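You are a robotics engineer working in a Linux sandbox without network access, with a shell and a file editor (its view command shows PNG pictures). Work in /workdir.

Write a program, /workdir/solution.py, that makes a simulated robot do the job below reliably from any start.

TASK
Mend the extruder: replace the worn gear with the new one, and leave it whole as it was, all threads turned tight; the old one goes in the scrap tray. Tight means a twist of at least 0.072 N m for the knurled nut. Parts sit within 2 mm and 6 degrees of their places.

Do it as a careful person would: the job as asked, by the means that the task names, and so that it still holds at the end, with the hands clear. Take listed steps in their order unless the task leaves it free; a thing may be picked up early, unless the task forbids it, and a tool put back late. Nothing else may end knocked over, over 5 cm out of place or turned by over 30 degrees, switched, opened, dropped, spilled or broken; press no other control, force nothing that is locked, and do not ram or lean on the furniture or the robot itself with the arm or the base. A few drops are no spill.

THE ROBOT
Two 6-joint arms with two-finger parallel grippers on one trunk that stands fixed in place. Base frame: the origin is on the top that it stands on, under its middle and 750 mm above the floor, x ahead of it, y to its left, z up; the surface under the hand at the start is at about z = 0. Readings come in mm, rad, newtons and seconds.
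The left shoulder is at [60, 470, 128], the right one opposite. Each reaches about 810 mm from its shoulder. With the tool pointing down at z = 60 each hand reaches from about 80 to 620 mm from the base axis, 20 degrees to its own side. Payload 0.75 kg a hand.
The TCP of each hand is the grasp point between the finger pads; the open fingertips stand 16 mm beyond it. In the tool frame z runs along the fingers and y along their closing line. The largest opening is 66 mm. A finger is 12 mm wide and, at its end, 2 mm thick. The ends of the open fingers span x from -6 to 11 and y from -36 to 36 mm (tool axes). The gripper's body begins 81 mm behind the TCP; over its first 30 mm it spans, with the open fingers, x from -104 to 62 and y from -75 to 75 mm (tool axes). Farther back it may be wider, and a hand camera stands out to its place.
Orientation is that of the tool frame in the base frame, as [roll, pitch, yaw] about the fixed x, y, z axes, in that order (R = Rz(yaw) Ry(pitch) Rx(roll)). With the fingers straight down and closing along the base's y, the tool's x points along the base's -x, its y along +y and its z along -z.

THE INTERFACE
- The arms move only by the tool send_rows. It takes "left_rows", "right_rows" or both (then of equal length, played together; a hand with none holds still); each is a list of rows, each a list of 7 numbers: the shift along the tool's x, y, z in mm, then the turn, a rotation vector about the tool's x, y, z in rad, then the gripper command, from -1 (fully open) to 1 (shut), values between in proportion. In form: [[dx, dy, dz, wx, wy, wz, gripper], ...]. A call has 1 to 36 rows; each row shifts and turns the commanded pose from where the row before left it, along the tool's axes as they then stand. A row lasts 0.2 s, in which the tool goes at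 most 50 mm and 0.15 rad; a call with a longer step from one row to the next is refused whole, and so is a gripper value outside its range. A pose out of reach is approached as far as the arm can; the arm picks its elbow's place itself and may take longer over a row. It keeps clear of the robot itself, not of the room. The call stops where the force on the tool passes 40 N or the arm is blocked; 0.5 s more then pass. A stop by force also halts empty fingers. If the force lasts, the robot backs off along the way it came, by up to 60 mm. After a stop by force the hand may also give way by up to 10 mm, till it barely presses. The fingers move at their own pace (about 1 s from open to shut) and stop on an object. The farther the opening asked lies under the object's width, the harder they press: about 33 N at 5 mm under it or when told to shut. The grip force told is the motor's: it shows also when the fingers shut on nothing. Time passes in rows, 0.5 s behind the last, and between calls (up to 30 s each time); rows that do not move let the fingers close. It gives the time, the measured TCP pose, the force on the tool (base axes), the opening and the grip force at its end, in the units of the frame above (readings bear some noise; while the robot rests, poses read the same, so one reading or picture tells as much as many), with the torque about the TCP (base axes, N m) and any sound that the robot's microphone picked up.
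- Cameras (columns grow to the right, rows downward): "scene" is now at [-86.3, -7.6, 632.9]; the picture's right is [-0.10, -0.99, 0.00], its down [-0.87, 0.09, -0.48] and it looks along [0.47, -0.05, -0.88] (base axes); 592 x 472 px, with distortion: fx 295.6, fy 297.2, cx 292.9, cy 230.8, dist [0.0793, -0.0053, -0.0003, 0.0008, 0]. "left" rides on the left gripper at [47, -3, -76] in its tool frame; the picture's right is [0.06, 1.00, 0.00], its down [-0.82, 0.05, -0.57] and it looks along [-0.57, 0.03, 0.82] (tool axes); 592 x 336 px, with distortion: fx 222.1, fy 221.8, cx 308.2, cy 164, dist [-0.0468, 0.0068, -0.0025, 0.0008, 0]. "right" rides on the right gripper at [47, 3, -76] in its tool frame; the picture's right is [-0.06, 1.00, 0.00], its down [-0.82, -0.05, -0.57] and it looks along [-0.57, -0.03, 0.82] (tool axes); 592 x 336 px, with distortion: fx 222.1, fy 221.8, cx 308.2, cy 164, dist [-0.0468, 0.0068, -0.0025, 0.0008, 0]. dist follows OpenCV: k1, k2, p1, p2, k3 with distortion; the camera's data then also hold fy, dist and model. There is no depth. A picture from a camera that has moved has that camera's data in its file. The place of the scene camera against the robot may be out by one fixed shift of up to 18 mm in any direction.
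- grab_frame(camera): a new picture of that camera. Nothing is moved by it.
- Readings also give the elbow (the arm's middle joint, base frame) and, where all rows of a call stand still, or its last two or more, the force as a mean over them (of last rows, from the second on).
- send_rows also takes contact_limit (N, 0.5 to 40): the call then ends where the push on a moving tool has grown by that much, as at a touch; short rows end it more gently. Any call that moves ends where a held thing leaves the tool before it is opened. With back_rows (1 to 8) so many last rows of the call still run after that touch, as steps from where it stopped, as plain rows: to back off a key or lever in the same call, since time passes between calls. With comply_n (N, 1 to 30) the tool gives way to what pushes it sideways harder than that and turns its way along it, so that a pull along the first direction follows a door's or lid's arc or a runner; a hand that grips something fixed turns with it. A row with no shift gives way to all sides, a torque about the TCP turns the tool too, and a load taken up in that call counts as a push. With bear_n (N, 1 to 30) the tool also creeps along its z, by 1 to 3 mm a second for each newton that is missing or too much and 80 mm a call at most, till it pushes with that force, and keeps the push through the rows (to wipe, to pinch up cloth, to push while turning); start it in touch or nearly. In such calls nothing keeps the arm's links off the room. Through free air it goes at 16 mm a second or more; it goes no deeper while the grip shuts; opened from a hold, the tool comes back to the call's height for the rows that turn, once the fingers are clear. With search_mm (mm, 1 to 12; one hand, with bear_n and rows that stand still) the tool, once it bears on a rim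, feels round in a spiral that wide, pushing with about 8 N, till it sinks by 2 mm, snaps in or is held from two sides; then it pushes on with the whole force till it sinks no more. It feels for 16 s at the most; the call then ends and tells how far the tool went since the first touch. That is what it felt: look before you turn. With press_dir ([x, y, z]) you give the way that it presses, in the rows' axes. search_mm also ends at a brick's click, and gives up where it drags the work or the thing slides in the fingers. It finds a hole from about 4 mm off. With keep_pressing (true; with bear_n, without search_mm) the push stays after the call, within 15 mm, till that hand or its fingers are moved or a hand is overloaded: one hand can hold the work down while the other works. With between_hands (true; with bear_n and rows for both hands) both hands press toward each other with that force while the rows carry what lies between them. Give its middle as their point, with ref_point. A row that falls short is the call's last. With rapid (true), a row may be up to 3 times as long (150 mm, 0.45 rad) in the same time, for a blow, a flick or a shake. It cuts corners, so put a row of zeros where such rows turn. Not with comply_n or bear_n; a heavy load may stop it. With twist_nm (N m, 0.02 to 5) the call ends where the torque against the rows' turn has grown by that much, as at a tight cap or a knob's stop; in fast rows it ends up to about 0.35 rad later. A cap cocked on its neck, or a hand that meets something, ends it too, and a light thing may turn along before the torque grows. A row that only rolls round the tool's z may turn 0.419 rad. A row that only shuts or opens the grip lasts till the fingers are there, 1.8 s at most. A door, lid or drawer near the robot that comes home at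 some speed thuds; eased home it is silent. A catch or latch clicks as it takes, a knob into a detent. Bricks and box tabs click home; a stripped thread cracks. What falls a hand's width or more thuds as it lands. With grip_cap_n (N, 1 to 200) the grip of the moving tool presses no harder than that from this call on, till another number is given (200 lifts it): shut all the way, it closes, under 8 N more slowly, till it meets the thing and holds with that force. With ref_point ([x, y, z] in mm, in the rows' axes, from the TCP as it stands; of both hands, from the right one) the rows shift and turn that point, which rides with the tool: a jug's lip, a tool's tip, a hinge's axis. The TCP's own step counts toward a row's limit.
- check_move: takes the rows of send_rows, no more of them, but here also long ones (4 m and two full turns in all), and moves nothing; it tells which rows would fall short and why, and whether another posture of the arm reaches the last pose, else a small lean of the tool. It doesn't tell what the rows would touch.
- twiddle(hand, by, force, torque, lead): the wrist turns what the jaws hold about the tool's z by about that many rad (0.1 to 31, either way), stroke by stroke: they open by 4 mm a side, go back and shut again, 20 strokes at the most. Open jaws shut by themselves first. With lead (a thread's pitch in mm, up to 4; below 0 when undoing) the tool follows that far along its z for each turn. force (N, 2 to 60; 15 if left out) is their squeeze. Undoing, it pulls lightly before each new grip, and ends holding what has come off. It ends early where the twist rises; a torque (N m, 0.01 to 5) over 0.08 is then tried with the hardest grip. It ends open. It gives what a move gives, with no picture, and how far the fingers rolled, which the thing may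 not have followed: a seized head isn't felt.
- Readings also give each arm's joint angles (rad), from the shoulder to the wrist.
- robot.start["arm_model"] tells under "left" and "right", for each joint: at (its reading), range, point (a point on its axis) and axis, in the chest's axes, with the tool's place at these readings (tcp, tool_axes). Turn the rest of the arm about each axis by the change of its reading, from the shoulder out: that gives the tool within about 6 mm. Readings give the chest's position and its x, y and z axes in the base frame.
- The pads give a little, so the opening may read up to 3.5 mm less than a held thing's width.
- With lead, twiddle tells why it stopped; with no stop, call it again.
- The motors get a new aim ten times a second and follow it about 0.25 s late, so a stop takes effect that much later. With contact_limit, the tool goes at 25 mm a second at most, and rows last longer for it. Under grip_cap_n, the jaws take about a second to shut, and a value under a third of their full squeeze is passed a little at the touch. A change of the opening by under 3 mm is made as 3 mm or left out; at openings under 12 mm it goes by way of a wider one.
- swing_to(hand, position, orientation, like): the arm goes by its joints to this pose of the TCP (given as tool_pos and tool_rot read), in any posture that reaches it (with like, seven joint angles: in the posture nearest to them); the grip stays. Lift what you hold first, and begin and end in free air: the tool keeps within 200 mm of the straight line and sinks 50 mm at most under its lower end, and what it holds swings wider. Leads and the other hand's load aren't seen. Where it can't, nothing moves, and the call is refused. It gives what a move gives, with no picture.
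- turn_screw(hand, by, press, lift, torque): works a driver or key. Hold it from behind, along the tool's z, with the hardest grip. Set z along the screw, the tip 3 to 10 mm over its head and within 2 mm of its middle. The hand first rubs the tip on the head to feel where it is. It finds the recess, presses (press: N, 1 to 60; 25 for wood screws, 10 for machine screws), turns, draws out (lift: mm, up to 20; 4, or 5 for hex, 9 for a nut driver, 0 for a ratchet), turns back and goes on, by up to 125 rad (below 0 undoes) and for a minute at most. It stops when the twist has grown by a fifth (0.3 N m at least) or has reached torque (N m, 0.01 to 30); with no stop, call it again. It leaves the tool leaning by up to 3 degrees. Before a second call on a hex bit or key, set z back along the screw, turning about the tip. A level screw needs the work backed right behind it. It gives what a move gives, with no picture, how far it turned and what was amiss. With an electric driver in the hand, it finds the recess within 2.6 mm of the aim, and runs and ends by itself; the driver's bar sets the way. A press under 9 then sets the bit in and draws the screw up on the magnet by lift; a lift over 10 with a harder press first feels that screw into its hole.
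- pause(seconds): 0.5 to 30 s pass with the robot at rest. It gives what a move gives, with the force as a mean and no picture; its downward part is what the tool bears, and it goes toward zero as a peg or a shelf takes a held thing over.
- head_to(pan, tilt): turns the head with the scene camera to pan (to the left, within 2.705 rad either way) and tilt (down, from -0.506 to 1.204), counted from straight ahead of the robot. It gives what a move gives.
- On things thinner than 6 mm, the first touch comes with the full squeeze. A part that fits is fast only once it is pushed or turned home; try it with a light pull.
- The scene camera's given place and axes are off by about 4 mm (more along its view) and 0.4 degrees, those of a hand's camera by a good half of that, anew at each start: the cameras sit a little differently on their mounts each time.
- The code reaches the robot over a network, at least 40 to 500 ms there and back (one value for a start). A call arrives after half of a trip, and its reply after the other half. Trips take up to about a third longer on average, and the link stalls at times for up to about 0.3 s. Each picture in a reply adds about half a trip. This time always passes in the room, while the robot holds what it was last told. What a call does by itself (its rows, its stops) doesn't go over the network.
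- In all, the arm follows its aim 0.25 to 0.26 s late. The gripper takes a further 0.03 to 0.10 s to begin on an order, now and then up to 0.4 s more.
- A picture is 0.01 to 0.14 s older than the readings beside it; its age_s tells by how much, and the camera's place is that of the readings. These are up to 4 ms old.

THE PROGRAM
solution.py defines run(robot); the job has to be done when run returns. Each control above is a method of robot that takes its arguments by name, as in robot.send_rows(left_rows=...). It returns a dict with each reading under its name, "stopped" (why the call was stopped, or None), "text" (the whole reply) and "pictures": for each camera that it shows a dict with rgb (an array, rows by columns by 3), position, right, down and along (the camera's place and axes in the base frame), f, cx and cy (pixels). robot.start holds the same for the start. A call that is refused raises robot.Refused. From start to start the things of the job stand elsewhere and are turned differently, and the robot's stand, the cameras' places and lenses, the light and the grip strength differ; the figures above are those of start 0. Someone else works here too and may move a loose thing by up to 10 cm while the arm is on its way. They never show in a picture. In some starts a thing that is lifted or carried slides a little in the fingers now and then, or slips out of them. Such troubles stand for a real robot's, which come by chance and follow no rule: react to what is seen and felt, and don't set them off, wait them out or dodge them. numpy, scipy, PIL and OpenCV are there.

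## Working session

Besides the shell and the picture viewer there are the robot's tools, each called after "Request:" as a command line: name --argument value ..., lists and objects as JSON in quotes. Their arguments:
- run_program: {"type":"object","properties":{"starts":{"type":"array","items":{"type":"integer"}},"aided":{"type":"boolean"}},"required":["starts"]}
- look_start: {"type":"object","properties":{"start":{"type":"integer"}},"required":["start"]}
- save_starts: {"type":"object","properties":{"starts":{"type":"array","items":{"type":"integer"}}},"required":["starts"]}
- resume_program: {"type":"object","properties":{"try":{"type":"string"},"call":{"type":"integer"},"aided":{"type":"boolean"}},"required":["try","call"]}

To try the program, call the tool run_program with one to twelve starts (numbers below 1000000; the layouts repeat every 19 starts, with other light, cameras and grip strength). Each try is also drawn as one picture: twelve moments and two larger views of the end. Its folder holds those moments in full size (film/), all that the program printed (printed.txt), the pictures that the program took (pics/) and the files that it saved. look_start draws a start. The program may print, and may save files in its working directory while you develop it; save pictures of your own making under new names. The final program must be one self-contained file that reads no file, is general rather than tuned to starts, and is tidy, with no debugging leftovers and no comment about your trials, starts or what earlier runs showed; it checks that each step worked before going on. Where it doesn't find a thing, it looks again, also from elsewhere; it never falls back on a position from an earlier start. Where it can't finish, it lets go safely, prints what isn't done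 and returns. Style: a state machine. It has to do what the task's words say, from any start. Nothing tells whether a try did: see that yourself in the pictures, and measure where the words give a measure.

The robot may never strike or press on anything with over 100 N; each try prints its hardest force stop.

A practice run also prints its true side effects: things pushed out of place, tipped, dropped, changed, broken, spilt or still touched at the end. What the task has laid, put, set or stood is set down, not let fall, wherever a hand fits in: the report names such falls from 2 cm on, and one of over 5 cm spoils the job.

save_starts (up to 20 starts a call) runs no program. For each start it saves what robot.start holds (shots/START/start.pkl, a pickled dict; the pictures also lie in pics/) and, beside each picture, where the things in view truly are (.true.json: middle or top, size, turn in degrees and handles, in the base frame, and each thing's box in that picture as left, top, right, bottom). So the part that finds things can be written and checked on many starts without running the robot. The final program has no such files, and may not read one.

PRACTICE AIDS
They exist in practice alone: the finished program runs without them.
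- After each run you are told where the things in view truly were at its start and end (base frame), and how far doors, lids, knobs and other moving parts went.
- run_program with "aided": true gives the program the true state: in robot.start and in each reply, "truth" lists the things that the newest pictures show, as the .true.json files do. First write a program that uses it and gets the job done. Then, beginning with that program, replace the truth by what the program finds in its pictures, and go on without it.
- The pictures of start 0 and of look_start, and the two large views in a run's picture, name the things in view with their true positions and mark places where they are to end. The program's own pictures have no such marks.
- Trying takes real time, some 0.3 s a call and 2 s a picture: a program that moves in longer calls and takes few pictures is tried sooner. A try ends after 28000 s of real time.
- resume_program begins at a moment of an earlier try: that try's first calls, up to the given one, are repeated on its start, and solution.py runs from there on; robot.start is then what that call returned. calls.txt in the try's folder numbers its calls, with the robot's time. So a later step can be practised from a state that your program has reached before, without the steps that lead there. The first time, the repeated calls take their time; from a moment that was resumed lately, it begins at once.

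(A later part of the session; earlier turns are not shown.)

```bash
cd /workdir; cat src/d_arm.py
```

```text
# ---------------------------------------------------------------- the arms

JOINTS = [0, 1, 3, 4, 5, 6]                         # the six that move, among the seven readings
STIFFNESS = np.array([47, 265, 227, 45, 80, 10.4])      # N m / rad
TRAIL = np.array([4.5, 9, 8.5, 2.5, 2.5, 5]) / 1000     # how far friction holds each joint back, 320 mm out
WRIST_RANGE = 2.95
REACH = 560                                         # from the shoulder's axis, with the fingers down
MAST = np.array([15, 0])
PAD = np.array([0, 0, 11])                          # where the fingertips hold, in the tool frame
HARD, SOFT = 200, 12                                # caps on the grip, N
LIGHT = 7                                           # a force reading that tells a touch from the joints' friction
CRUISE = 135                                        # a TCP height at which a held part clears the extruder

# A finger's outline as its hand's camera sees it, from the root over the tip; y counts from the pad.
FINGER = np.array([[17.87, 24.7, -34.5], [8.6, 0.23, 16], [-1.37, -0.1, 15.07], [-27.15, 7.1, -54.2]])
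FINGER_HULL = np.array([[9.5, -1, 18], [-4, -1, 18], [-31, -1, -60], [20, -1, -55], [9.5, 3, 18], [20, 40, -55]])
BOTH_FINGERS = np.vstack([(FINGER_HULL + [0, 8, 0]) * [1, side, 1] for side in (1, -1)])

# The gripper's body is a cross of rail, bracket and camera: its corners in the tool frame.
BODY = np.array([[-104, -20, -81], [-104, 20, -81], [-30, 75, -81], [30, 75, -81], [62, 20, -65], [62, -20, -65],
                 [30, -75, -81], [-30, -75, -81]])


def hand(p, heading):
    """The tool pointing down at p, with its camera looking along the heading."""
    return pose(turn([0, 0, heading]) @ np.diag([-1.0, 1, -1]), p)


def leaning(p, heading, lean):
    """The tool with its fingertips at p, swung up from pointing down toward the heading."""
    T = hand([0, 0, 0], heading) @ pose(turn([0, -lean, 0]))
    return pose(T[:3, :3], p - app(T, PAD + [3.6, 0, 0]))


class Chain:
    """The kinematics of an arm."""

    def __init__(self, model, chest):
        self.zero = np.array(model['at'])[JOINTS]
        self.points = np.array(model['point'])[JOINTS] + chest
        self.axes = unit(np.array(model['axis'])[JOINTS])
        self.home = pose(turn(rotvec(np.array(model['tool_axes']).T)), np.array(model['tcp']) + chest)

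    def links(self, q):
        T, points, axes = np.eye(4), [], []
        for point, axis, R in zip(self.points, self.axes, turn(self.axes * (q - self.zero)[:, None])):
            points.append(app(T, point))
            axes.append(T[:3, :3] @ axis)
            T = T @ pose(R, point - R @ point)
        return T @ self.home, np.array(points), np.array(axes)

    def tool(self, q):
        return self.links(q)[0]

    def solve(self, target, q):
        for _ in range(40):
            T, points, axes = self.links(q)
            error = np.r_[target[:3, 3] - T[:3, 3], 200 * rotvec(target[:3, :3] @ T[:3, :3].T)]
            if np.abs(error).max() < 1e-3:
                return q
            J = np.c_[np.cross(axes, T[:3, 3] - points), 200 * axes].T
            step = np.linalg.solve(J.T @ J + np.eye(6), J.T @ error)
            q = q + step * min(1, 0.5 / np.abs(step).max())
        raise Trouble('a pose is out of reach')


class Arm:
    """An arm with its hand and camera.

    The true joint angles are the readings plus offset, which a survey finds. The joints are soft:
    each order leads the aim by the droop, by the friction and by what a wanted push takes.
    """

    def __init__(self, robot, side):
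        self.robot, self.side = robot, side
        self.sign = 1 if side == 'left' else -1
        self.chain = Chain(robot.start['arm_model'][side], robot.start['chest position'])
        self.shoulder = self.chain.points[0]
        self.posts = {'mast': (MAST, 32, np.inf), 'foot': (self.shoulder, 80, np.inf)}
        self.offset, self.droop, self.push = np.zeros(6), np.zeros(6), np.zeros(3)
        mount = turn(np.radians([-26.89, -28.51, 90.23]))
        if side == 'left':
            mount = np.diag([1, -1, 1]) @ mount @ np.diag([-1, 1, 1])
        self.eye = pose(mount, [47, -2.8 * self.sign, -76.1])
        self.balance, self.surveyed = None, False
        self.command, self.part, self.hold, self.sounds = -1.0, None, None, ''
        self.read(robot.start)
        self.aim = self.sent = self.q

    def read(self, reply):
        def value(name):
            return reply[f'{self.side}_{name}']

        reading = pose(Rotation.from_euler('xyz', value('tool_rot')).as_matrix(), value('tool_pos'))
        self.q = self.chain.solve(reading, np.array(value('joint angles'))[JOINTS])
        self.gap, self.force, self.moment = value('finger_gap'), np.array(value('contact_force')), value('moment')[2]
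        self.sounds += str(reply.get('heard') or '')

    def tool(self):
        return self.chain.tool(self.q + self.offset)

    def aimed(self):
        return self.chain.tool(self.aim + self.offset)

    # ---- room

    def bearing(self, p):
        return np.arctan2(p[1] - self.shoulder[1], p[0] - self.shoulder[0])

    def unwound(self, T):
        """The tool's heading, counted on from the one at which the wrist is in the middle of its range."""
        middle = self.bearing(T[:3, 3])
        return middle + wrap(yaw_of(T) - middle)

    def reaches(self, p):
        return 170 < apart(p, self.shoulder) < REACH

    def room(self, T):
        """How far the hand and the forearm stay from the back row and the posts, and the wrist from its stops."""
        def clearance(outline, post):
            return -cv2.pointPolygonTest(np.float32(outline)[:, :2].copy(), (float(post[0]), float(post[1])), True)

        corners, wrist = app(T, BODY), app(T, [0, 0, -200])
        back = (BACK_ROW + 0.58 * np.maximum(corners[:, 2] - 85, 0) - corners[:, 0]).min()
        posts = [clearance(corners, post) - radius for post, radius, height in self.posts.values()
                 if corners[:, 2].min() < height]
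        forearm = clearance([T[:3, 3], wrist, self.shoulder, wrist], MAST) - 65
        stops = 300 * (WRIST_RANGE - abs(self.unwound(T) - self.bearing(T[:3, 3])))
        return min(back, forearm, stops, *posts)

    def best(self, poses):
        """Of some tool poses the one with ample room that takes the least turning."""
        now = self.unwound(self.aimed())
        return max(poses, key=lambda T: min(self.room(T), 35) - 2 * abs(self.unwound(T) - now))

    def facing(self, p):
        """The tool pointing down at p, in the best heading."""
        return self.best([hand(p, heading) for heading in np.arange(24) * np.pi / 12])

    def sweep(self, p, longest=22):
        """The lowest heading and the length of the longest stroke at p that has room."""
        middle = self.bearing(p)
        headings = middle + np.arange(-11, 12) * np.pi / 12.5
        rooms = np.array([min(self.room(hand(p, heading)), 25) for heading in headings])
        first, steps = max(((first, steps) for steps in range(6, longest + 1) for first in range(len(headings) - steps)),
                           key=lambda s: rooms[s[0]:s[0] + s[1] + 1].min() + 1.5 * s[1] - 0.1 * abs(s[0] + s[1] / 2 - 11))
        return headings[first], headings[first + steps] - headings[first]

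    # ---- moves

    def send(self, rows, **options):
        rows = [[float(value) for value in row] for row in rows]
        reply = self.robot.send_rows(**{f'{self.side}_rows': rows}, **options)
        self.read(reply)
        self.command = rows[-1][6]
        if reply['stopped']:
            self.read(self.robot.pause(seconds=1))
            self.aim, self.sent, self.push = self.q, self.q, np.zeros(3)
        if self.part and self.gap < self.part.width - 7:
            raise Slipped(f'the {self.part.name} has slipped out')
        if reply['stopped']:
            raise Trouble(f'the {self.side} arm was stopped: {reply["stopped"]}')

    def order(self, aim, way):
        """The joint order that brings the joints to aim, each from the side that way tells."""
        T, points, axes = self.chain.links(aim + self.offset)
        trail = TRAIL * [1, apart(T[:3, 3], self.shoulder) / 320, 1, 1, 1, 1]
        torques = np.cross(axes, app(T, PAD) - points) @ self.push / 1000
        return aim - self.droop + trail * np.clip(way / 0.001, -1, 1) + torques / STIFFNESS

    def obey(self, orders):
        """Sends joint orders, with as many rows for each as its step takes."""
        steps = []
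        for order in orders:
            step = inv(self.chain.tool(self.sent)) @ self.chain.tool(order)
            count = int(max(np.linalg.norm(step[:3, 3]) / 45, np.linalg.norm(rotvec(step[:3, :3])) / 0.14,
                            np.abs(order - self.sent).max() / 0.3)) + 1
            steps += list(np.linspace(self.sent, order, count + 1)[1:]) if steps else list(np.linspace(self.sent, order, count + 1))
            self.sent = order
        for first in range(0, len(steps) - 1, 36):
            poses = [self.chain.tool(q) for q in steps[first:first + 37]]
            self.sent = steps[first:first + 37][-1]
            self.send([[*D[:3, 3], *rotvec(D[:3, :3]), self.command] for D in (inv(a) @ b for a, b in zip(poses, poses[1:]))])

    def play(self, aims):
        orders = [self.order(b, b - a) for a, b in zip([self.aim, *aims], aims)]
        self.aim = aims[-1]
        self.obey(orders)

    def poses(self, start, target, pace):
        """Tool poses on the straight way, with the heading turned the way that the wrist can go."""
        a, b = self.unwound(start), self.unwound(target)
        lean = turn([0, 0, -a]) @ start[:3, :3]
        tip = rotvec(turn([0, 0, -b]) @ target[:3, :3] @ lean.T)
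        way = target[:3, 3] - start[:3, 3]
        count = int(np.ceil(max(np.linalg.norm(way) / pace, np.hypot(b - a, np.linalg.norm(tip)) / 0.12, 1)))
        return [pose(turn([0, 0, a + f * (b - a)]) @ turn(f * tip) @ lean, start[:3, 3] + f * way)
                for f in np.arange(1, count + 1) / count]

    def line(self, *targets, pace=30):
        """The joint aims that lead straight to each target in turn."""
        start, q, aims = self.aimed(), self.aim + self.offset, []
        for target in targets:
            for T in self.poses(start, target, pace):
                q = self.chain.solve(T, q)
                aims.append(q - self.offset)
            start = target
        return aims

    def route(self, target):
        """The joint aims that lead to the target over everything on the bench."""
        start = self.aimed()
        if apart(start[:3, 3], target[:3, 3]) < 15 and abs(self.unwound(start) - self.unwound(target)) < 0.2:
            return self.line(target)
        up, over = (shift(z=max(CRUISE - T[2, 3], 0)) @ T for T in (start, target))
        hub = np.array([170, 230 * self.sign, CRUISE + 20])
        ways = [[up, over], [up, hand(hub, yaw_of(up)), hand(hub, yaw_of(over)), over]]

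        def room(way):
            return min(10, *(self.room(T) for a, b in zip(way, way[1:]) for T in self.poses(a, b, 30)))

        return self.line(*max(ways, key=room), target)

    def go(self, *targets, pace=30):
        self.play(self.line(*targets, pace=pace))

    def travel(self, target):
        self.play(self.route(target))

    def rise(self, z):
        T = self.aimed()
        self.go(shift(z=max(z - T[2, 3], 0)) @ T, pace=15)

    def settle(self, target, within=0.5, pace=10):
        """Brings the fingertips to within so many mm of the target, as a rule. They must be free."""
        self.go(target, pace=pace)
        for attempt in range(14):
            error = app(self.tool(), PAD) - app(target, PAD)
            self.droop += (self.q - self.aim) * (0.4 if attempt else 0.8)
            if np.hypot(*error[:2]) < within * (1 + attempt / 10) and abs(error[2]) < 2 * within:
                return
            self.obey([self.order(self.aim, (self.aim - self.q) / 2)])
        if np.linalg.norm(error) > 2 + 2 * within:
            raise Trouble(f'the {self.side} hand does not get to its place')

    def glide(self, dz, step=2.0, limit=LIGHT):
        """Goes up or down step by step. False if it meets the limit (N) on the way."""
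        count = int(np.ceil(abs(dz) / step))
        for _ in range(count):
            self.go(shift(z=dz / count) @ self.aimed(), pace=1.5)
            if -np.sign(dz) * self.force[2] > limit:
                return False
        return True

    def load(self, push):
        """Changes gently to the orders that make the fingertips press with this force."""
        orders = []
        for self.push in np.linspace(self.push, push, int(np.linalg.norm(push - self.push) / 4) + 2)[1:]:
            orders.append(self.order(self.aim, np.zeros(6)))
        self.obey(orders)

    def bear(self, force):
        """Makes the fingertips press with this force from where they are."""
        self.aim = self.q
        self.load(force)
        for _ in range(4):
            if np.linalg.norm(force + self.force) > 2.5:
                self.load(self.push + 0.5 * (force + self.force))

    def relax(self):
        """Takes the strain off the hand where it is."""
        self.aim = self.q
        self.load(np.zeros(3))

    def tug(self, length, rise):
        """A short sharp pull along the fingers, which ends so far up."""
        self.sent, self.aim = (self.chain.solve(self.chain.tool(q) @ shift(z=-rise), q) for q in (self.sent, self.aim))
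        self.send([[0, 0, -length, 0, 0, 0, 1], [0, 0, length - rise, 0, 0, 0, 1]], rapid=True)

    def roll(self, angle, pace=0.4, grip=None, **options):
        """Turns the tool about its axis, clockwise from above, after the fingers have followed the command grip."""
        count = int(np.ceil(abs(angle) / pace))
        rows = [] if grip is None else [[0, 0, 0, 0, 0, 0, grip]]
        rows += [[0, 0, 0, 0, 0, angle / count, self.command if grip is None else grip]] * count
        change = np.array([0, 0, 0, 0, 0, angle])
        self.sent = self.chain.solve(self.chain.tool(self.sent) @ upright([0, 0, 0], angle), self.sent + change)
        self.aim = self.aim + change
        self.send(rows, **options)

    # ---- fingers

    @staticmethod
    def opening(gap):
        return float(np.clip(1 - gap / 33, -1, 1))

    def open(self, gap):
        self.part = None
        self.send([[0, 0, 0, 0, 0, 0, self.opening(gap)]])

    def shut(self, width, force=HARD):
        self.send([[0, 0, 0, 0, 0, 0, 1]], grip_cap_n=force)
        if self.gap > width + 0.5:
            self.read(self.robot.pause(seconds=1))
        if not width - 4.5 < self.gap < width + 2:
            raise Trouble(f'the fingers shut to {self.gap:.1f} mm, not {width:.0f} mm')

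    # ---- camera

    def look(self):
        self.read(self.robot.pause(seconds=0.5))
        view = View(self.robot.grab_frame(camera=self.side)['pictures'][self.side], self.tool() @ self.eye, self.balance)
        view.q, view.gap = self.q, self.gap
        for side in (1, -1):
            view.hide((FINGER_HULL + [0, self.gap / 2, 0]) * [1, side, 1], self.tool())
        return view

    def fit_eye(self, views):
        """Finds how the camera sits on the hand from the fingers' outlines."""
        def outline(gap):
            spans = np.linspace(0.35, 0.96, 30), np.linspace(0.25, 0.75, 8), np.linspace(0.03, 0.85, 40)
            edges = [((a + f[:, None] * (b - a) + [0, gap / 2, 0]) * [1, side, 1],
                      np.tile(unit(b - a) * [side, 1, side], (len(f), 1)))
                     for side in (1, -1) for a, b, f in zip(FINGER, FINGER[1:], spans)]
            return (np.vstack(column) for column in zip(*edges))

        def pixels(view, P, x):
            return view.project(P, view.camera @ inv(nudged(self.eye, x, np.zeros(3))))

        x = np.zeros(6)
        for reach in (12, 10, 8, 6, 4, 3, 2, 2):
            sets, weights = [], []
            for view in views:
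                P, along = outline(view.gap)
                at = pixels(view, P, x)
                normals = unit(pixels(view, P + 0.1 * along, x) - at)[:, ::-1] * [1, -1]
                seen, strength = view.edges_near(at, normals, np.tile(TINTS['dark'], (len(P), 1)), reach)
                sets.append((view, P, seen, normals))
                weights.append((strength > 0.9) * 0.45 / len(views))

            def residuals(x):
                return np.concatenate([((pixels(view, P, x) - seen) * n).sum(1) for view, P, seen, n in sets])

            x = robust_fit(residuals, x, np.concatenate(weights), np.array([0.005] * 3 + [3, 3, 2.5]), reach)
        self.eye = nudged(self.eye, x, np.zeros(3))

    def fit_offsets(self, sightings, top, yaw):
        """Finds the joints' offsets from (view, pose) pairs of one thing that stands at this yaw. Returns its pose."""
        seen = [(view.q, inv(view.camera) @ T) for view, T in sightings]

        def unknowns(x):
            return upright(x[6:9], x[9]), nudged(self.eye, x[10:], np.zeros(3))

        def residuals(x):
            T, eye = unknowns(x)
            errors = [inv(M) @ inv(self.chain.tool(q + x[:6]) @ eye) @ T for q, M in seen]
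            misfit = [np.r_[(app(D, top) - top) / [0.3, 0.3, 0.5], rotvec(D[:3, :3]) / 0.004] for D in errors]
            return np.r_[np.ravel(misfit), x[:6] / np.radians([2, 0.7, 0.7, 4, 4, 4]), x[8] / 1.5,
                         wrap(x[9] - yaw) / 0.01, x[10:13] / 0.002, x[13:] / 0.25]

        last = sightings[-1][1]
        start = np.r_[self.offset, last[:2, 3], 0, yaw_of(last), np.zeros(6)]
        result = least_squares(residuals, start, x_scale='jac', loss='soft_l1')
        if np.median(np.abs(result.fun)) > 1.5:
            raise Trouble(f'the views of the {self.side} hand do not agree')
        self.offset, self.surveyed = result.x[:6], True
        T, self.eye = unknowns(result.x)
        return T
```

```bash
cd /workdir; cat src/e_job.py
```

```text
# ---------------------------------------------------------------- the job

GOOD_FIT = 0.65
HOLD_SPREAD = np.array([0.004, 0.04, 0.004, 3, 0.4, 2])     # how a part may lie in the fingers, in the tool's axes
POST_GRIP = 64.5                                            # the height at which the left hand holds a post
POST_LEAN = np.radians(70)
STROKE_GAP = 28


class Part:
    """A part that comes off. Its frame is under its middle; the TCP takes it grip above that."""

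    def __init__(self, name, shape, width, grip, seat, tip, yaws):
        self.name, self.shape, self.width, self.grip = name, shape, width, grip
        self.seat, self.tip = np.array(seat), tip       # its place on the extruder, and the top of what it goes over
        self.yaws = yaws                                # headings, in the extruder's frame, in which the fingers fit
        self.mounted = False
        self.lift = 0.0                                 # how far it is above its seat while mounted
        self.pose = None                                # where it was last seen while loose

    @property
    def is_round(self):
        return self.width < 20


class Job:
    def __init__(self, robot):
        self.robot = robot
        self.right, self.left = Arm(robot, 'right'), Arm(robot, 'left')
        any_way, between_posts = np.arange(24) * np.pi / 12, np.radians([45, 225, 33, 57, 213, 237])
        self.nuts = [Part('knurled nut', nut_shape, 18, 18.7, [*stud, NUT_SEAT], STUD_TIP, any_way) for stud in STUDS]
        self.cover = Part('cover', cover_shape, 42, 17.7, [0, 0, COVER_SEAT], STUD_TIP, np.arange(4) * np.pi / 2)
        self.worn = Part('worn gear', worn_gear_shape, 18, 25.5, [0, 0, GEAR_SEAT], SHAFT_TIP, between_posts)
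        self.new = Part('new gear', new_gear_shape, 18, 25.5, [0, 0, GEAR_SEAT], SHAFT_TIP, between_posts)
        self.parts = [*self.nuts, self.cover, self.worn, self.new]
        for part in self.parts[:4]:
            part.mounted = True
        self.frame = self.scrap = self.holding = None
        self.table = self.first_yaw = 0.0
        self.scene_error = np.zeros(3)
        self.scrapped, self.tight = False, set()

    # ---- looking

    def scene(self):
        picture = self.robot.grab_frame(camera='scene')['pictures']['scene']
        axes = turn(rotvec(np.array([picture['right'], picture['down'], picture['along']]).T))
        return View(picture, pose(axes, picture['position'] - self.scene_error))

    def extruder_shape(self):
        return body_shape() + [solid for part in self.parts if part.mounted
                               for solid in part.shape(*(part.seat + [0, 0, part.lift]))]

    def set_frame(self, T):
        top = app(T, [0, 0, 80])
        self.frame = upright(top - [0, 0, 80], yaw_of(T))
        self.right.posts['extruder'] = self.left.posts['extruder'] = (top, 40, 112)

    def find_in_scene(self, shape, z, smallest, largest):
        view = self.scene()
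        fits = [view.find(shape, [upright(p, yaw) for yaw in np.arange(36) * np.pi / 18], 25, LEVEL)
                for p in view.patches('red', z, smallest, largest)]
        T, share = max(fits, key=lambda fit: fit[1], default=(None, 0))
        if share < 0.55:
            raise Trouble('a thing does not show in the scene picture')
        return T

    def survey(self, arm, shape, guess, height):
        """Looks at a thing from many sides, which sets the arm's offsets and its camera's place. Returns its pose."""
        top, T, views, sightings = np.array([0, 0, height]), guess, [], []
        low, span = arm.sweep(app(guess, top + [0, 0, 60]), 13)
        for share, ahead, aside, up in ((0.5, -20, 0, 85), (0.5, 0, 0, 55), (0.25, -10, 35, 60), (0, 0, 0, 55),
                                        (0.25, -10, -35, 60), (0.5, -45, 0, 65), (0.75, 0, 20, 55), (1, -10, 0, 55)):
            heading = low + share * span
            target = hand(app(T, top) + turn([0, 0, heading]) @ [ahead, aside, up + max(70 - height, 0)], heading)
            if views and arm.room(target) < 10:
                continue
            arm.travel(target)
            arm.droop += 0.7 * (arm.q - arm.aim)
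            views.append(arm.look())
            seen, fit = views[-1].find(shape, [T], 15, FREE) if sightings else (T, 0)
            if fit < GOOD_FIT:
                seen, fit = views[-1].find(shape, [T @ upright([0, 0, 0], a) for a in np.arange(-3, 4) * 0.1], 70, FREE)
            if fit > GOOD_FIT:
                T = seen
                sightings.append((views[-1], seen))
        if len(sightings) < 5:
            raise Trouble(f'the {arm.side} hand gets too few good views')
        arm.balance = np.median([view.balance for view in views], 0)
        arm.fit_eye(views)
        return arm.fit_offsets(sightings, top, yaw_of(guess))

    def measure_hold(self, arm, view):
        """Sees how the part lies in the fingers, and hides it from other fits in this view."""
        tool, axes = arm.tool(), np.abs(arm.hold[:3, :3].T).round()
        spread = np.r_[axes @ HOLD_SPREAD[:3], axes @ HOLD_SPREAD[3:]]
        T, share = view.fit(arm.part.shape(), tool @ arm.hold, spread)
        if share < 0.5:
            raise Trouble(f'the {arm.part.name} does not show in the fingers')
        arm.hold = inv(tool) @ T
        view.hide(arm.part.shape()[0].corners * [1.1, 1.1, 1], T)

    def inspect(self, over):
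        """Looks at the extruder from the tool pose over(), which depends on where the extruder stands."""
        arm = self.right
        for _ in range(3):
            arm.travel(over())
            view = arm.look()
            if arm.part:
                self.measure_hold(arm, view)
            if self.holding:
                view.hide(BOTH_FINGERS, self.at_post(self.frame, *self.holding))
            guess = upright([*self.frame[:2, 3], self.table], yaw_of(self.frame))
            T, share = view.find(self.extruder_shape(), [guess], 12, LEVEL)
            if share < GOOD_FIT:
                raise Trouble('the extruder is not where it was')
            self.set_frame(T)
            if apart(T[:3, 3], guess[:3, 3]) < 5:
                return view
        raise Trouble('the extruder does not stay put')

    def spot(self, arm, part):
        """Looks at a loose part from close by, and notes its pose."""
        for _ in range(3):
            guess = part.pose
            arm.travel(arm.facing(guess[:3, 3] + [0, 0, part.grip + 35]))
            part.pose, share = arm.look().find(part.shape(), [guess], 30, STANDING)
            if share < GOOD_FIT:
                raise Trouble(f'the {part.name} is not where it was')
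            if apart(part.pose[:3, 3], guess[:3, 3]) < 6:
                return
        raise Trouble(f'the {part.name} does not stay put')

    def free_place(self, part, near, arms):
        """A bare place for the part, close to near, at which these arms have room."""
        grid, room, on_tray = (a[::4, ::4] for a in self.scene().free_room())
        grid[..., 2] = self.table + TRAY_FLOOR * on_tray
        usable = (room > part.width / 2 + 18) & (grid[..., 0] > 10)
        cost = np.linalg.norm(grid[..., :2] - near[:2], axis=2) - np.minimum(room, 50) + 100 * on_tray * (len(arms) == 1)
        others = [other.pose[:3, 3] for other in self.parts if other is not part and other.pose is not None]
        for need in (25, 10):
            for p in grid[usable][np.argsort(cost[usable])]:
                if all(apart(p, other) > 60 for other in others) and all(
                        arm.reaches(p) and arm.room(arm.facing(p + [0, 0, part.grip])) > need for arm in arms):
                    return p
        raise Trouble(f'there is no free place for the {part.name}')

    # ---- handling

    def at_seat(self, part, yaw, up=0.0):
        """The tool pose that holds the part so far above its seat."""
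        return hand(app(self.frame, part.seat + [0, 0, part.grip + up]), yaw_of(self.frame) + yaw)

    def best_yaw(self, part):
        return yaw_of(self.right.best([self.at_seat(part, yaw) for yaw in part.yaws])) - yaw_of(self.frame)

    def take(self, arm, part, T):
        """Shuts the fingers on the part, whose pose is T."""
        arm.shut(part.width)
        tool = arm.tool()
        quarters = 0 if part.is_round else np.round(wrap(yaw_of(T) - yaw_of(tool)) / (np.pi / 2))
        yaw = yaw_of(tool) + quarters * np.pi / 2
        arm.part, arm.hold = part, inv(tool) @ upright(T[:3, 3], yaw)
        arm.hold[1, 3] = 0

    def pick_up(self, arm, part, room_later=None):
        """Lifts a loose part. One that is not round is taken at the heading that has room now and later."""
        arm.open(part.width + 18)
        self.spot(arm, part)
        p = part.pose[:3, 3] + [0, 0, part.grip]
        if part.is_round:
            target = arm.facing(p)
        else:
            grips = {yaw: hand(p, yaw_of(part.pose) + yaw) for yaw in part.yaws}
            target = grips[max(grips, key=lambda yaw: min(arm.room(grips[yaw]), room_later(yaw)))]
        target = target @ shift(x=-2)
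        arm.go(shift(z=30) @ target)
        arm.settle(shift(z=6) @ target, 1.5)
        arm.settle(target, 0.8, 3)
        self.take(arm, part, part.pose)
        part.pose = None
        arm.rise(target[2, 3] + 25)

    def put_down(self, arm, p):
        """Stands the held part at p."""
        part = arm.part
        heading = yaw_of(arm.facing(p + [0, 0, part.grip]))
        yaw = heading + yaw_of(hand([0, 0, 0], 0) @ arm.hold)
        arm.travel(upright(p + [0, 0, 30], yaw) @ inv(arm.hold))
        self.measure_hold(arm, arm.look())
        arm.settle(upright(p + [0, 0, 6], yaw) @ inv(arm.hold), 1.5)
        if arm.glide(-22):
            raise Trouble(f'the {part.name} finds no ground')
        arm.relax()
        T = arm.tool() @ arm.hold
        part.pose = upright([*T[:2, 3], p[2]], yaw_of(T))
        arm.open(part.width + 16)
        arm.rise(p[2] + part.grip + 35)

    def stand_back(self, arm):
        arm.travel(hand([190, 340 * arm.sign, 200], arm.bearing([190, 340 * arm.sign])))

    def height(self):
        """How high the part in the right hand is on the extruder."""
        return app(inv(self.frame) @ self.right.tool() @ self.right.hold, [0, 0, 0])[2]

    def grasp(self, part, yaw):
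        """Takes hold of the cover or the gear on the extruder."""
        arm = self.right
        arm.open(part.width + 12)
        self.inspect(lambda: self.at_seat(part, yaw, 45))
        target = self.at_seat(part, yaw) @ shift(x=-2)
        arm.settle(shift(z=part.tip - part.seat[2]) @ target, 1.2)
        arm.settle(target, 0.7, 5)
        self.take(arm, part, self.frame @ shift(*part.seat))

    def draw_off(self, part):
        """Lifts the part in the fingers straight off the extruder. False if it does not follow a light pull."""
        arm = self.right
        if not (arm.glide(6, 1.5) and arm.glide(part.tip + 3 - self.height(), 3, LIGHT + 2)):
            arm.relax()
            return False
        part.mounted, part.lift = False, 0.0
        arm.rise(CRUISE)
        return True

    def slide_on(self, part, yaw, rest):
        """Lowers the held part over its shaft or studs until it is no more than rest above its seat."""
        arm = self.right

        def over(z):
            return self.frame @ upright([*part.seat[:2], z], yaw) @ inv(arm.hold)

        self.inspect(lambda: over(STUD_TIP + 28))
        for miss in ((0, 0), (0, 0), (1, 0), (-1, 0), (0, 1), (0, -1)):
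            arm.settle(over(part.tip + 7), 1.2)
            self.inspect(lambda: over(part.tip + 7))
            arm.settle(over(part.tip + 2) @ shift(*miss), 0.4, 3)
            arm.glide(-7, 1)
            if self.height() < part.tip - 3:
                break
            arm.relax()
        else:
            raise Trouble(f'the {part.name} does not go on')
        part.mounted, part.lift = True, rest
        arm.glide(part.seat[2] - self.height() - 6, 2, LIGHT + 2)
        if self.height() > part.seat[2] + rest + 1.5:
            raise Trouble(f'the {part.name} sticks on its way down')

    def let_go(self):
        arm = self.right
        arm.relax()
        arm.open(arm.part.width + 10)
        arm.go(shift(z=25) @ arm.aimed(), pace=5)
        arm.rise(CRUISE - 10)

    def swivel(self, angle):
        """Turns the extruder on the bench by the cover in the fingers."""
        arm = self.right
        arm.relax()
        before = yaw_of(arm.tool())
        arm.roll(-angle, 0.06)
        self.set_frame(self.frame @ upright([0, 0, 0], wrap(yaw_of(arm.tool()) - before)))
        arm.relax()

    def swivel_room(self, yaw, angle):
        """The room that the hand has on the cover, at this heading in the extruder's frame, in a turn by angle."""
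        arm, T = self.right, self.at_seat(self.cover, yaw)
        stops = 300 * (WRIST_RANGE - abs(arm.unwound(T) + angle - arm.bearing(T[:3, 3])))
        return min(stops, *(arm.room(self.at_seat(self.cover, yaw + a)) for a in np.linspace(0, angle, 5)))

    # ---- holding down

    @staticmethod
    def at_post(frame, stud, heading, back=-1.5, up=0.0, lean=POST_LEAN):
        """The left tool's pose with the fingertips round a post, or so far back and up from there."""
        return leaning(app(frame, [*stud, POST_GRIP + up]) - turn([0, 0, heading]) @ [back, 0, 0], heading, lean)

    def way_to_post(self, frame, stud, heading):
        """The poses through which the left hand comes: over the bench, for a look, in front of the post, at it."""
        return [hand([170, 50, 170], heading), self.at_post(frame, stud, heading, 70, 65, np.radians(35)),
                self.at_post(frame, stud, heading, 45, 15), self.at_post(frame, stud, heading)]

    def plan_hold(self, turns):
        """The best of these turns of the extruder, with the post and the headings of the left and the right hand."""
        plans = []
        for angle in turns:
            frame = self.frame @ upright([0, 0, 0], angle)
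            for stud in STUDS:
                inward = np.arctan2(-stud[1], -stud[0])
                yaws = [inward + a for a in np.radians([0, -12, 12])]
                rooms = [min(self.right.room(self.at_seat(self.worn, yaw + angle)), 25) - 10 * abs(yaw - inward)
                         for yaw in yaws]
                for aslant in np.radians([-36, -30, -24, -18, -12, 12, 18, 24, 30, 36]):
                    heading = self.left.bearing(app(frame, [*stud, 0])) + aslant
                    skew = abs(wrap(heading - yaw_of(frame) - inward))
                    if skew < 0.4:
                        room = min(25, *(self.left.room(T) for T in self.way_to_post(frame, stud, heading)[1:]))
                        merit = room + max(rooms) - 10 * abs(angle) - 5 * bool(angle) - 4 * abs(aslant) - 80 * skew ** 2
                        plans.append((merit, angle, stud, heading, yaws[int(np.argmax(rooms))]))
        if not plans:
            raise Trouble('the left hand cannot get at a post')
        return max(plans, key=lambda plan: plan[0])[1:]

    def hold_down(self, stud, heading):
        arm = self.left
        arm.open(20)
        entry, lookout, _, _ = self.way_to_post(self.frame, stud, heading)
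        arm.travel(entry)
        arm.go(lookout)
        frame, share = arm.look().find(self.extruder_shape(), [self.frame], 30, FREE)
        if share < GOOD_FIT:
            raise Trouble('the left hand does not see the extruder')
        _, _, front, there = self.way_to_post(frame, stud, heading)
        arm.settle(front, 3, 20)
        arm.settle(self.at_post(frame, stud, heading, 14), 1.2)
        arm.settle(there, 1, 5)
        if arm.glide(-20, 2):
            raise Trouble('the left hand finds no hold')
        arm.shut(8)
        self.holding = stud, heading
        arm.bear(turn([0, 0, heading]) @ [2, 0, -22])

    def release_post(self):
        arm = self.left
        arm.relax()
        arm.open(20)
        self.holding = None
        heading = yaw_of(arm.aimed())
        back = pose(p=turn([0, 0, heading]) @ [-50, 0, 15]) @ arm.aimed()
        arm.go(back, pace=10)
        arm.go(hand([170, 50, 170], heading))

    # ---- nuts

    def stroke(self, nut, sense, force):
        """Turns the nut by one stroke of the wrist (sense 1 is clockwise), and keeps hold. Returns the angle."""
        arm = self.right
        low, span = arm.sweep(self.at_seat(nut, 0)[:3, 3])
        start = low + span * (sense > 0)

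        def grip(up=0.0):
            return self.at_seat(nut, start - yaw_of(self.frame), nut.lift + up)

        if apart(arm.aimed()[:3, 3], grip()[:3, 3]) < 5 and arm.aimed()[2, 3] < grip(6)[2, 3]:
            arm.part = None
            arm.roll(arm.unwound(arm.aimed()) - start, grip=arm.opening(STROKE_GAP))
            self.inspect(grip)
        else:
            arm.open(STROKE_GAP)
            self.inspect(lambda: grip(28))
            arm.settle(grip(14), 1.2)
        arm.settle(grip(), 0.7, 5)
        arm.roll(sense * span, grip=1, grip_cap_n=force)
        if not nut.width - 4.5 < arm.gap < nut.width + 2:
            raise Trouble('the fingers miss the nut')
        nut.lift = float(np.clip(nut.lift - sense * span * THREAD_PITCH / (2 * np.pi), 0, THREAD_LENGTH))
        return span

    # ---- states

    def locate(self):
        for arm in (self.right, self.left):
            T = arm.aimed()
            arm.go(hand([min(T[0, 3] - 50, 230), T[1, 3], max(T[2, 3], 200)], yaw_of(T)))
            self.stand_back(arm)
        self.set_frame(self.find_in_scene(self.extruder_shape(), 80, 500, 3500))
        return self.measure

    def measure(self):
        guess = self.frame
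        self.set_frame(self.survey(self.right, self.extruder_shape(), guess, 80))
        self.table, self.first_yaw = self.frame[2, 3], yaw_of(self.frame)
        self.scene_error += (guess - self.frame)[:3, 3] * [1, 1, 0]
        return self.measure_tray

    def measure_tray(self):
        self.stand_back(self.right)
        self.scrap = self.survey(self.left, SCRAP_SHAPE, self.find_in_scene(SCRAP_SHAPE, 15, 5000, 14000), 20)
        self.stand_back(self.left)
        return self.take_off_nut

    def take_off_nut(self):
        arm, nut = self.right, next((nut for nut in self.nuts if nut.mounted), None)
        if nut is None:
            return self.take_off_cover
        place = self.free_place(nut, self.frame[:3, 3], [arm])
        turns = nut.lift / THREAD_PITCH
        while turns < 2 * THREAD_LENGTH / THREAD_PITCH:
            turns += self.stroke(nut, -1, SOFT if turns else HARD) / (2 * np.pi)
            if turns > THREAD_LENGTH / THREAD_PITCH + 0.5:
                self.take(arm, nut, arm.tool() @ inv(hand([0, 0, nut.grip], 0)))
                if self.draw_off(nut):
                    self.put_down(arm, place)
                    return self.take_off_nut
        raise Trouble('a nut does not come off')

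    def take_off_cover(self):
        place = self.free_place(self.cover, self.frame[:3, 3], [self.right])
        angle = self.plan_hold(np.radians(np.arange(-90, 91, 7.5)))[0]
        self.grasp(self.cover, max(self.cover.yaws, key=lambda yaw: self.swivel_room(yaw, angle)))
        if angle:
            self.swivel(angle)
        if not self.draw_off(self.cover):
            raise Trouble('the cover does not come off')
        self.put_down(self.right, place)
        return self.take_off_gear

    def take_off_gear(self):
        arm, gear = self.right, self.worn
        self.inspect(lambda: self.at_seat(gear, self.best_yaw(gear), 55))
        self.stand_back(arm)
        place = self.free_place(gear, np.array([190, 0]), [arm, self.left])
        _, stud, heading, yaw = self.plan_hold([0.0])
        self.hold_down(stud, heading)
        self.grasp(gear, yaw)
        while self.height() < GEAR_SEAT + 3 and arm.glide(1, 1, 30):
            pass
        arm.relax()
        if not self.draw_off(gear):
            raise Trouble('the worn gear does not come off')
        self.release_post()
        self.stand_back(self.left)
        self.put_down(arm, place)
        return self.scrap_gear

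    def scrap_gear(self):
        arm = self.left
        self.stand_back(self.right)
        self.pick_up(arm, self.worn)
        self.put_down(arm, app(self.scrap, [0, 0, TRAY_FLOOR]))
        self.scrapped = True
        self.stand_back(arm)
        return self.fit_gear

    def put_on(self, part, rest=0.0):
        arm = self.right
        self.pick_up(arm, part)
        in_hand = yaw_of(hand([0, 0, 0], 0) @ arm.hold)
        self.slide_on(part, self.best_yaw(part) + in_hand if part.is_round else 0.0, rest)

    def fit_gear(self):
        view = self.scene()
        self.new.pose = upright(max((p for p in view.patches('brass', 20, 50, 600) if apart(p, self.frame[:3, 3]) > 90 and p[0] < 270),
                                    key=lambda p: -abs(p[1] - 50)) + [0, 0, TRAY_FLOOR])
        self.put_on(self.new, 1)
        self.let_go()
        return self.press_gear

    def press_gear(self):
        arm, gear = self.right, self.new
        yaw = self.best_yaw(gear)

        def astride(up):
            return self.at_seat(gear, yaw, up + 34 - gear.grip) @ shift(x=-3.6)

        arm.open(10)
        self.inspect(lambda: astride(25))
        arm.settle(astride(13), 0.6)
        arm.glide(-8, 4)
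        arm.glide(-10)
        arm.aim = arm.q
        for force in range(10, 42, 3):
            if 'snap' in arm.sounds or arm.force[2] > 35:
                break
            arm.load(np.array([0, 0, -force]))
        arm.relax()
        arm.rise(CRUISE - 10)
        gear.lift = 0.0
        return self.fit_cover

    def fit_cover(self):
        arm, cover = self.right, self.cover
        angle = wrap(self.first_yaw - yaw_of(self.frame))
        self.pick_up(arm, cover, lambda yaw: self.swivel_room(yaw, angle))
        self.slide_on(cover, 0.0, 0.0)
        if abs(angle) > 0.1:
            self.swivel(angle)
        self.let_go()
        return self.fit_nut

    def fit_nut(self):
        return None

    def work(self, state):
        while state:
            state = state()


def run(robot):
    job = Job(robot)
    job.work(job.locate)
```

```bash
cd /workdir; cat dev/wrap.py; cat dev/p_nut.py; cat dev/p_pull.py
```

```text
"""Dev harness: logs what job.py does, checkpoints its state before each state, and can resume."""
import sys,pickle,os,time,traceback,builtins;sys.path.insert(0,'/workdir/dev')
import job
from job import *
np.set_printoptions(precision=2,suppress=True,linewidth=220)
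class Counting:
    def __init__(s,robot,n=0):s._r=robot;s.n=n;s.t=robot.start['time'];s.start=robot.start;s.Refused=robot.Refused;s.truth=None;s.last=None
    def __getattr__(s,k):
        f=getattr(s._r,k)
        def g(**kw):
            s.n+=1;r=f(**kw);s.t=r.get('time',s.t)
            if r.get('truth'):s.truth=r['truth']
            if 'time' in r:s.last=r
            CALLS.append((s.n,k,kw,{a:b for a,b in r.items() if a!='pictures'}))
            if r.get('stopped'):say('STOPPED',r['stopped'])
            if r.get('heard'):say('HEARD',r['heard'])
            return r
        return g
R=None;LOG=[];CALLS=[];OUT=open('say.txt','w',buffering=1)
def say(*a):builtins.print(f'[{R.n} {R.t:.0f}s]',*a,file=OUT)
def hook(cls,name,after):
    f=getattr(cls,name)
    def g(s,*a,**k):
        n=R.n;r=f(s,*a,**k);after(s,a,k,r,R.n-n);return r
    g.__name__=name;setattr(cls,name,g)
def deg(T):return np.degrees(rotvec(T[:3,:3]))
def install():
    def onfit(v,a,k,r,n):
        if not hasattr(v,'id'):v.id=len(LOG);LOG.append(dict(picture=v.picture,camera=v.camera,balance=v.balance,hidden=v.hidden,n=R.n,fits=[],truth=R.truth,q=getattr(v,'q',None),gap=getattr(v,'gap',None)))
        LOG[v.id]['fits'].append((a[0],a[1],a[2],r[0],r[1]))
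    hook(View,'fit',onfit)
    def onfind(v,a,k,r,n):
        c=[0,0,max(s.z1 for s in a[0])-10];say(' find v%s'%getattr(v,'id','-'),round(r[1],2),'at',r[0][:3,3],round(np.degrees(yaw_of(r[0])),1),'moved',app(r[0],c)-app(a[1][0],c))
    hook(View,'find',onfind)
    hook(Arm,'settle',lambda s,a,k,r,n:say(' settle',n,app(s.tool(),[0,0,14])-app(a[0],[0,0,14]),np.degrees(rotvec(s.tool()[:3,:3]@a[0][:3,:3].T))))
    hook(Arm,'glide',lambda s,a,k,r,n:say(' glide',round(a[0],1),r,'lag',(s.tool()-s.aimed())[:3,3],'z',round(s.tool()[2,3],1),'Fz',[c[3][s.side+'_contact_force'][2] for c in CALLS[len(CALLS)-n:]]))
    if not os.environ.get('QUIET'):hook(Arm,'roll',lambda s,a,k,r,n:say(' roll',round(a[0],2),'lag',(s.tool()-s.aimed())[:3,3],'J6',round(1000*(s.sent-s.q)[5],1),'M',s.moment,'F',s.force,'gap',s.gap,R.last[s.side+'_finger_force']))
    hook(Arm,'bear',lambda s,a,k,r,n:say(' bear',a[0],n,'moved',(s.tool()-s.aimed())[:3,3],'F',s.force))
    hook(Arm,'load',lambda s,a,k,r,n:say('  load',a[0],'at',s.tool()[:3,3],'F',s.force))
    hook(Job,'plan_hold',lambda s,a,k,r,n:say(' plan',np.degrees(r[0]),r[1],np.degrees(r[2:])))
    job.print=say
    hook(Arm,'shut',lambda s,a,k,r,n:say(' shut',s.gap))
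    hook(Arm,'fit_offsets',lambda s,a,k,r,n:say(' offsets',np.degrees(s.offset),'eye',s.eye[:3,3],'T',r[:3,3],round(np.degrees(yaw_of(r)),1)))
    hook(Job,'measure_hold',lambda s,a,k,r,n:say(' hold v%d'%a[1].id,round(max(f[4] for f in LOG[a[1].id]['fits']),2),a[0].hold[:3,3],deg(hand([0,0,0],0)@a[0].hold)))
    hook(Job,'free_place',lambda s,a,k,r,n:say(' place',r))
def dump(j,name):
    r=j.robot;j.robot=j.right.robot=j.left.robot=None;pickle.dump(j,open(name,'wb'));j.robot=j.right.robot=j.left.robot=r
def tr(*names):
    return [(t['name'],t['centre'],t['yaw'],t['tilt']) for t in R.truth or [] if t['name'] in (names or('extruder','knurled nut','extruder cover','worn gear','new gear'))]
def start(robot,ckpt=None):
    global R
    R=Counting(robot,int(ckpt.split('ck_')[1].split('_')[0]) if ckpt else 0);install()
    if not ckpt:return Job(R)
    j=pickle.load(open('/workdir/runs/'+ckpt,'rb'));j.robot=j.right.robot=j.left.robot=R;j.right.push=j.right.push+np.zeros(3);j.left.push=j.left.push+np.zeros(3)
    fresh=Job(R)
    for a,b in [(j,fresh),(j.right,fresh.right),(j.left,fresh.left),*zip(j.parts,fresh.parts)]:
        for k,v in vars(b).items():
            if not hasattr(a,k):setattr(a,k,v)
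    return j
STATES=[]
def main(robot,ckpt=None,first='locate',then=None,stop=None):
    j=start(robot,ckpt)
    try:
        state=getattr(j,first) if first else None
        while state:
            dump(j,f'ck_{R.n}_{state.__name__}.pkl');say('STATE',state.__name__,tr())
            if state.__name__==stop:break
            state=j.step(state) if hasattr(j,'step') else state()
        dump(j,f'ck_{R.n}_end.pkl')
        if then:then(j)
    except Exception:
        say(traceback.format_exc());dump(j,f'ck_{R.n}_crash.pkl')
    finally:
        pickle.dump(LOG,open('log.pkl','wb'));pickle.dump(CALLS,open('calls.pkl','wb'))
import sys;sys.path.insert(0,'/workdir/dev')
import wrap as W
from wrap import *
def nuts():return [(t['centre'],t['yaw'],t['tilt']) for t in W.R.last['truth'] if t['name'] in('knurled nut','extruder') and t['centre'][2]>40]
def line(a,tag):say(tag,'q6 %.3f lag %.1f M %.2f'%(a.q[5],1000*(a.sent-a.q)[5],a.moment),'F',a.force,a.gap,W.R.last['right_finger_force'],a.tool()[:3,3],nuts())
def regrip(j,nut,sense,force):
    a=j.right
    low,span=a.sweep(j.at_seat(nut,0)[:3,3]);start=low+span*(.85 if sense>0 else .15)
    grip=lambda:j.at_seat(nut,start-yaw_of(j.frame),nut.lift)
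    a.part=None;a.roll(a.unwound(a.aimed())-start,grip=a.opening(STROKE_GAP));j.inspect(grip);a.settle(grip(),.5,5);a.shut(18,force);line(a,'grip')
def steps(a,n,step,tag,**o):
    for k in range(n):
        try:a.roll(step,**o)
        except Trouble:line(a,tag+' STOP');return
        line(a,tag)
import sys;sys.path.insert(0,'/workdir/dev')
import wrap as W
from wrap import *
def heard(n): return [c[3].get('heard') for c in W.CALLS[n:] if c[3].get('heard')]
def grip(j,yaw,dz,dx):
    a=j.right;g=j.worn
    a.open(24);j.inspect(lambda:j.at_seat(g,yaw,4));a.settle(j.at_seat(g,yaw,0)@shift(x=dx),.5,3)
    if dz:a.glide(dz,1.5)
    a.shut(18)
def pull(j,tag,step,top=-33,rise=3):
    a=j.right;z0=a.tool()[2,3];out=[];n=len(W.CALLS)
    for k in range(40):
        a.go(shift(z=step)@a.aimed(),pace=3);out.append((round(a.tool()[2,3]-z0,1),a.force[2]))
        if heard(n) or a.tool()[2,3]>z0+rise or a.force[2]<top:break
    j.robot.grab_frame(camera='right');say('RES',tag,z0-j.frame[2,3],np.array(out).T,tr('extruder','worn gear'),a.gap,W.R.last['left_contact_force'],W.R.last['left_tool_pos'])
    return heard(n)
def rock(j,tag,x,count=2):
    a=j.right;T=a.aimed();n=len(W.CALLS);x=np.array(x,float)
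    for k in range(count):
        for s in (1,-1):
            a.go(nudged(T,s*x,PAD));say(' rock',tag,s,a.tool()[:3,3],a.force,W.R.last['right_moment'],a.gap,'L',W.R.last['left_contact_force'],W.R.last['left_tool_pos'])
            if heard(n):return True
    a.go(T)
```

View /workdir/start0/pics/000_scene.png

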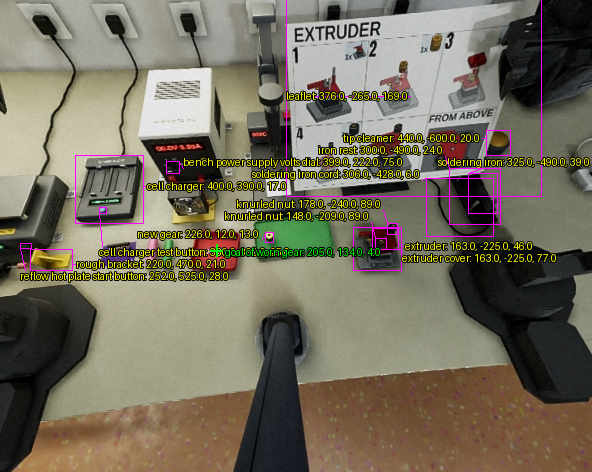

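```bash
cd /workdir; ls; ls runs | tail -30; ls shots | head -50; cat tmp/l.py tmp/c.py; cat dev/dbg.py; cat runs/024_start19/say.txt | cut -c1-200 | grep STATE | cut -c1-60
```

```text
dev
pics
runs
shots
solution.py
src
start0
tmp
012_start0
013_start0
014_start0
015_start0
016_start0
017_start0
018_start0
019_start0
020_start0
021_start10
021_start19
021_start29
021_start38
022_start19
023_start10
023_start19
024_start19
024_start21
024_start26
025_start26
026_start26
027_start26
028_start26
029_start26
030_start26
031_start26
032_start19
033_start19
034_start19
035_start19
0
1
10
11
12
13
14
15
16
17
18
2
3
4
5
6
7
8
9
import sys;sys.path.insert(0,'/workdir/dev')
from dbg import *
L=pickle.load(open(sys.argv[1]+'/log.pkl','rb'))
ims=[]
for i in map(int,sys.argv[2:]):
    e=L[i];v=View(e['picture'],e['camera'],e['balance']);v.hidden=e['hidden']
    f=max(e['fits'],key=lambda f:f[4])
    im=zoom(v.picture,0,0,592,336,1.0 if v.size[1]==336 else .712)
    ims.append(np.hstack([im,draw(v,f[0],f[3],168,2,f'{i} {f[4]:.2f}')]))
sheet(ims,1)
import sys,pickle,numpy as np
C=pickle.load(open(f'/workdir/runs/{sys.argv[1]}/calls.pkl','rb'))
for n,k,kw,r in C:
    if int(sys.argv[2])<=n<=int(sys.argv[3]) and 'time' in r:
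        print(n,round(r['time']),*[r[x] for x in sys.argv[4:]])
import sys,pickle,json,glob;sys.path.insert(0,'/workdir/dev')
from job import *
np.set_printoptions(precision=2,suppress=True,linewidth=200)
def zoom(pic,x,y,w,h,k,gam=0.7):
    im=cv2.cvtColor(pic['rgb'],cv2.COLOR_RGB2BGR)
    im=cv2.warpAffine(im,np.array([[k,0,-x*k],[0,k,-y*k]],float),(int(w*k),int(h*k)),flags=cv2.INTER_CUBIC)
    return (255*(im/255.)**gam).astype(np.uint8)
def sheet(ims,n,path='/workdir/tmp/a.png'):
    ims=list(ims)
    while len(ims)%n:ims.append(ims[0]*0)
    cv2.imwrite(path,np.vstack([np.hstack(ims[i:i+n]) for i in range(0,len(ims),n)]))
def tag(im,t):
    cv2.putText(im,str(t),(4,14),0,.5,(0,255,255),1,cv2.LINE_AA);return im
def draw(v,solids,T,size=150,k=3,label=''):
    c=v.project([0,0,max(s.z1 for s in solids)*.7],T);o=np.int32(c-size/2);im=zoom(v.picture,*o,size,size,k)
    P,uv,nv,ti,w=v.borders(solids,T)
    if len(P):
        q,s=v.edges_near(uv,nv,ti,2)
        for u,z,ww in zip(uv,q,s):
            cv2.circle(im,tuple(np.int32((u-o)*k*16)),16,(255,255,0) if ww>0 and np.linalg.norm(u-z)<.8 else (255,0,255),-1,cv2.LINE_AA,4)
    return tag(im,label)
def campose(pic): return pose(Rotation.from_matrix(np.array([pic['right'],pic['down'],pic['along']]).T).as_matrix(),pic['position'])
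def truth(s):
    T={}
    for f in sorted(glob.glob(f'/workdir/shots/{s}/pics/*.true.json')):
        J=json.load(open(f));J=J if isinstance(J,list) else J.get('things',J)
        for t in J:T.setdefault(t['name'],t)
    return T
[0 0s] STATE locate []
[5 8s] STATE measure [('extruder', [163.0, -225.0, 46.0], -9
[29 41s] STATE measure_tray [('extruder', [163.0, -225.0, 46
[56 82s] STATE take_off_nut [('extruder', [163.0, -225.0, 46
[132 203s] STATE take_off_nut [('extruder', [165.0, -228.0, 
[208 330s] STATE take_off_nut [('extruder', [164.0, -229.0, 
[208 330s] STATE take_off_cover [('extruder', [164.0, -229.0
[241 371s] STATE take_off_gear [('extruder', [163.0, -229.0,
[307 463s] STATE scrap_gear [('extruder', [163.0, -229.0, 46
[336 507s] STATE fit_gear [('extruder', [163.0, -229.0, 46.0
[386 566s] STATE press_gear [('extruder', [163.0, -229.0, 46
```

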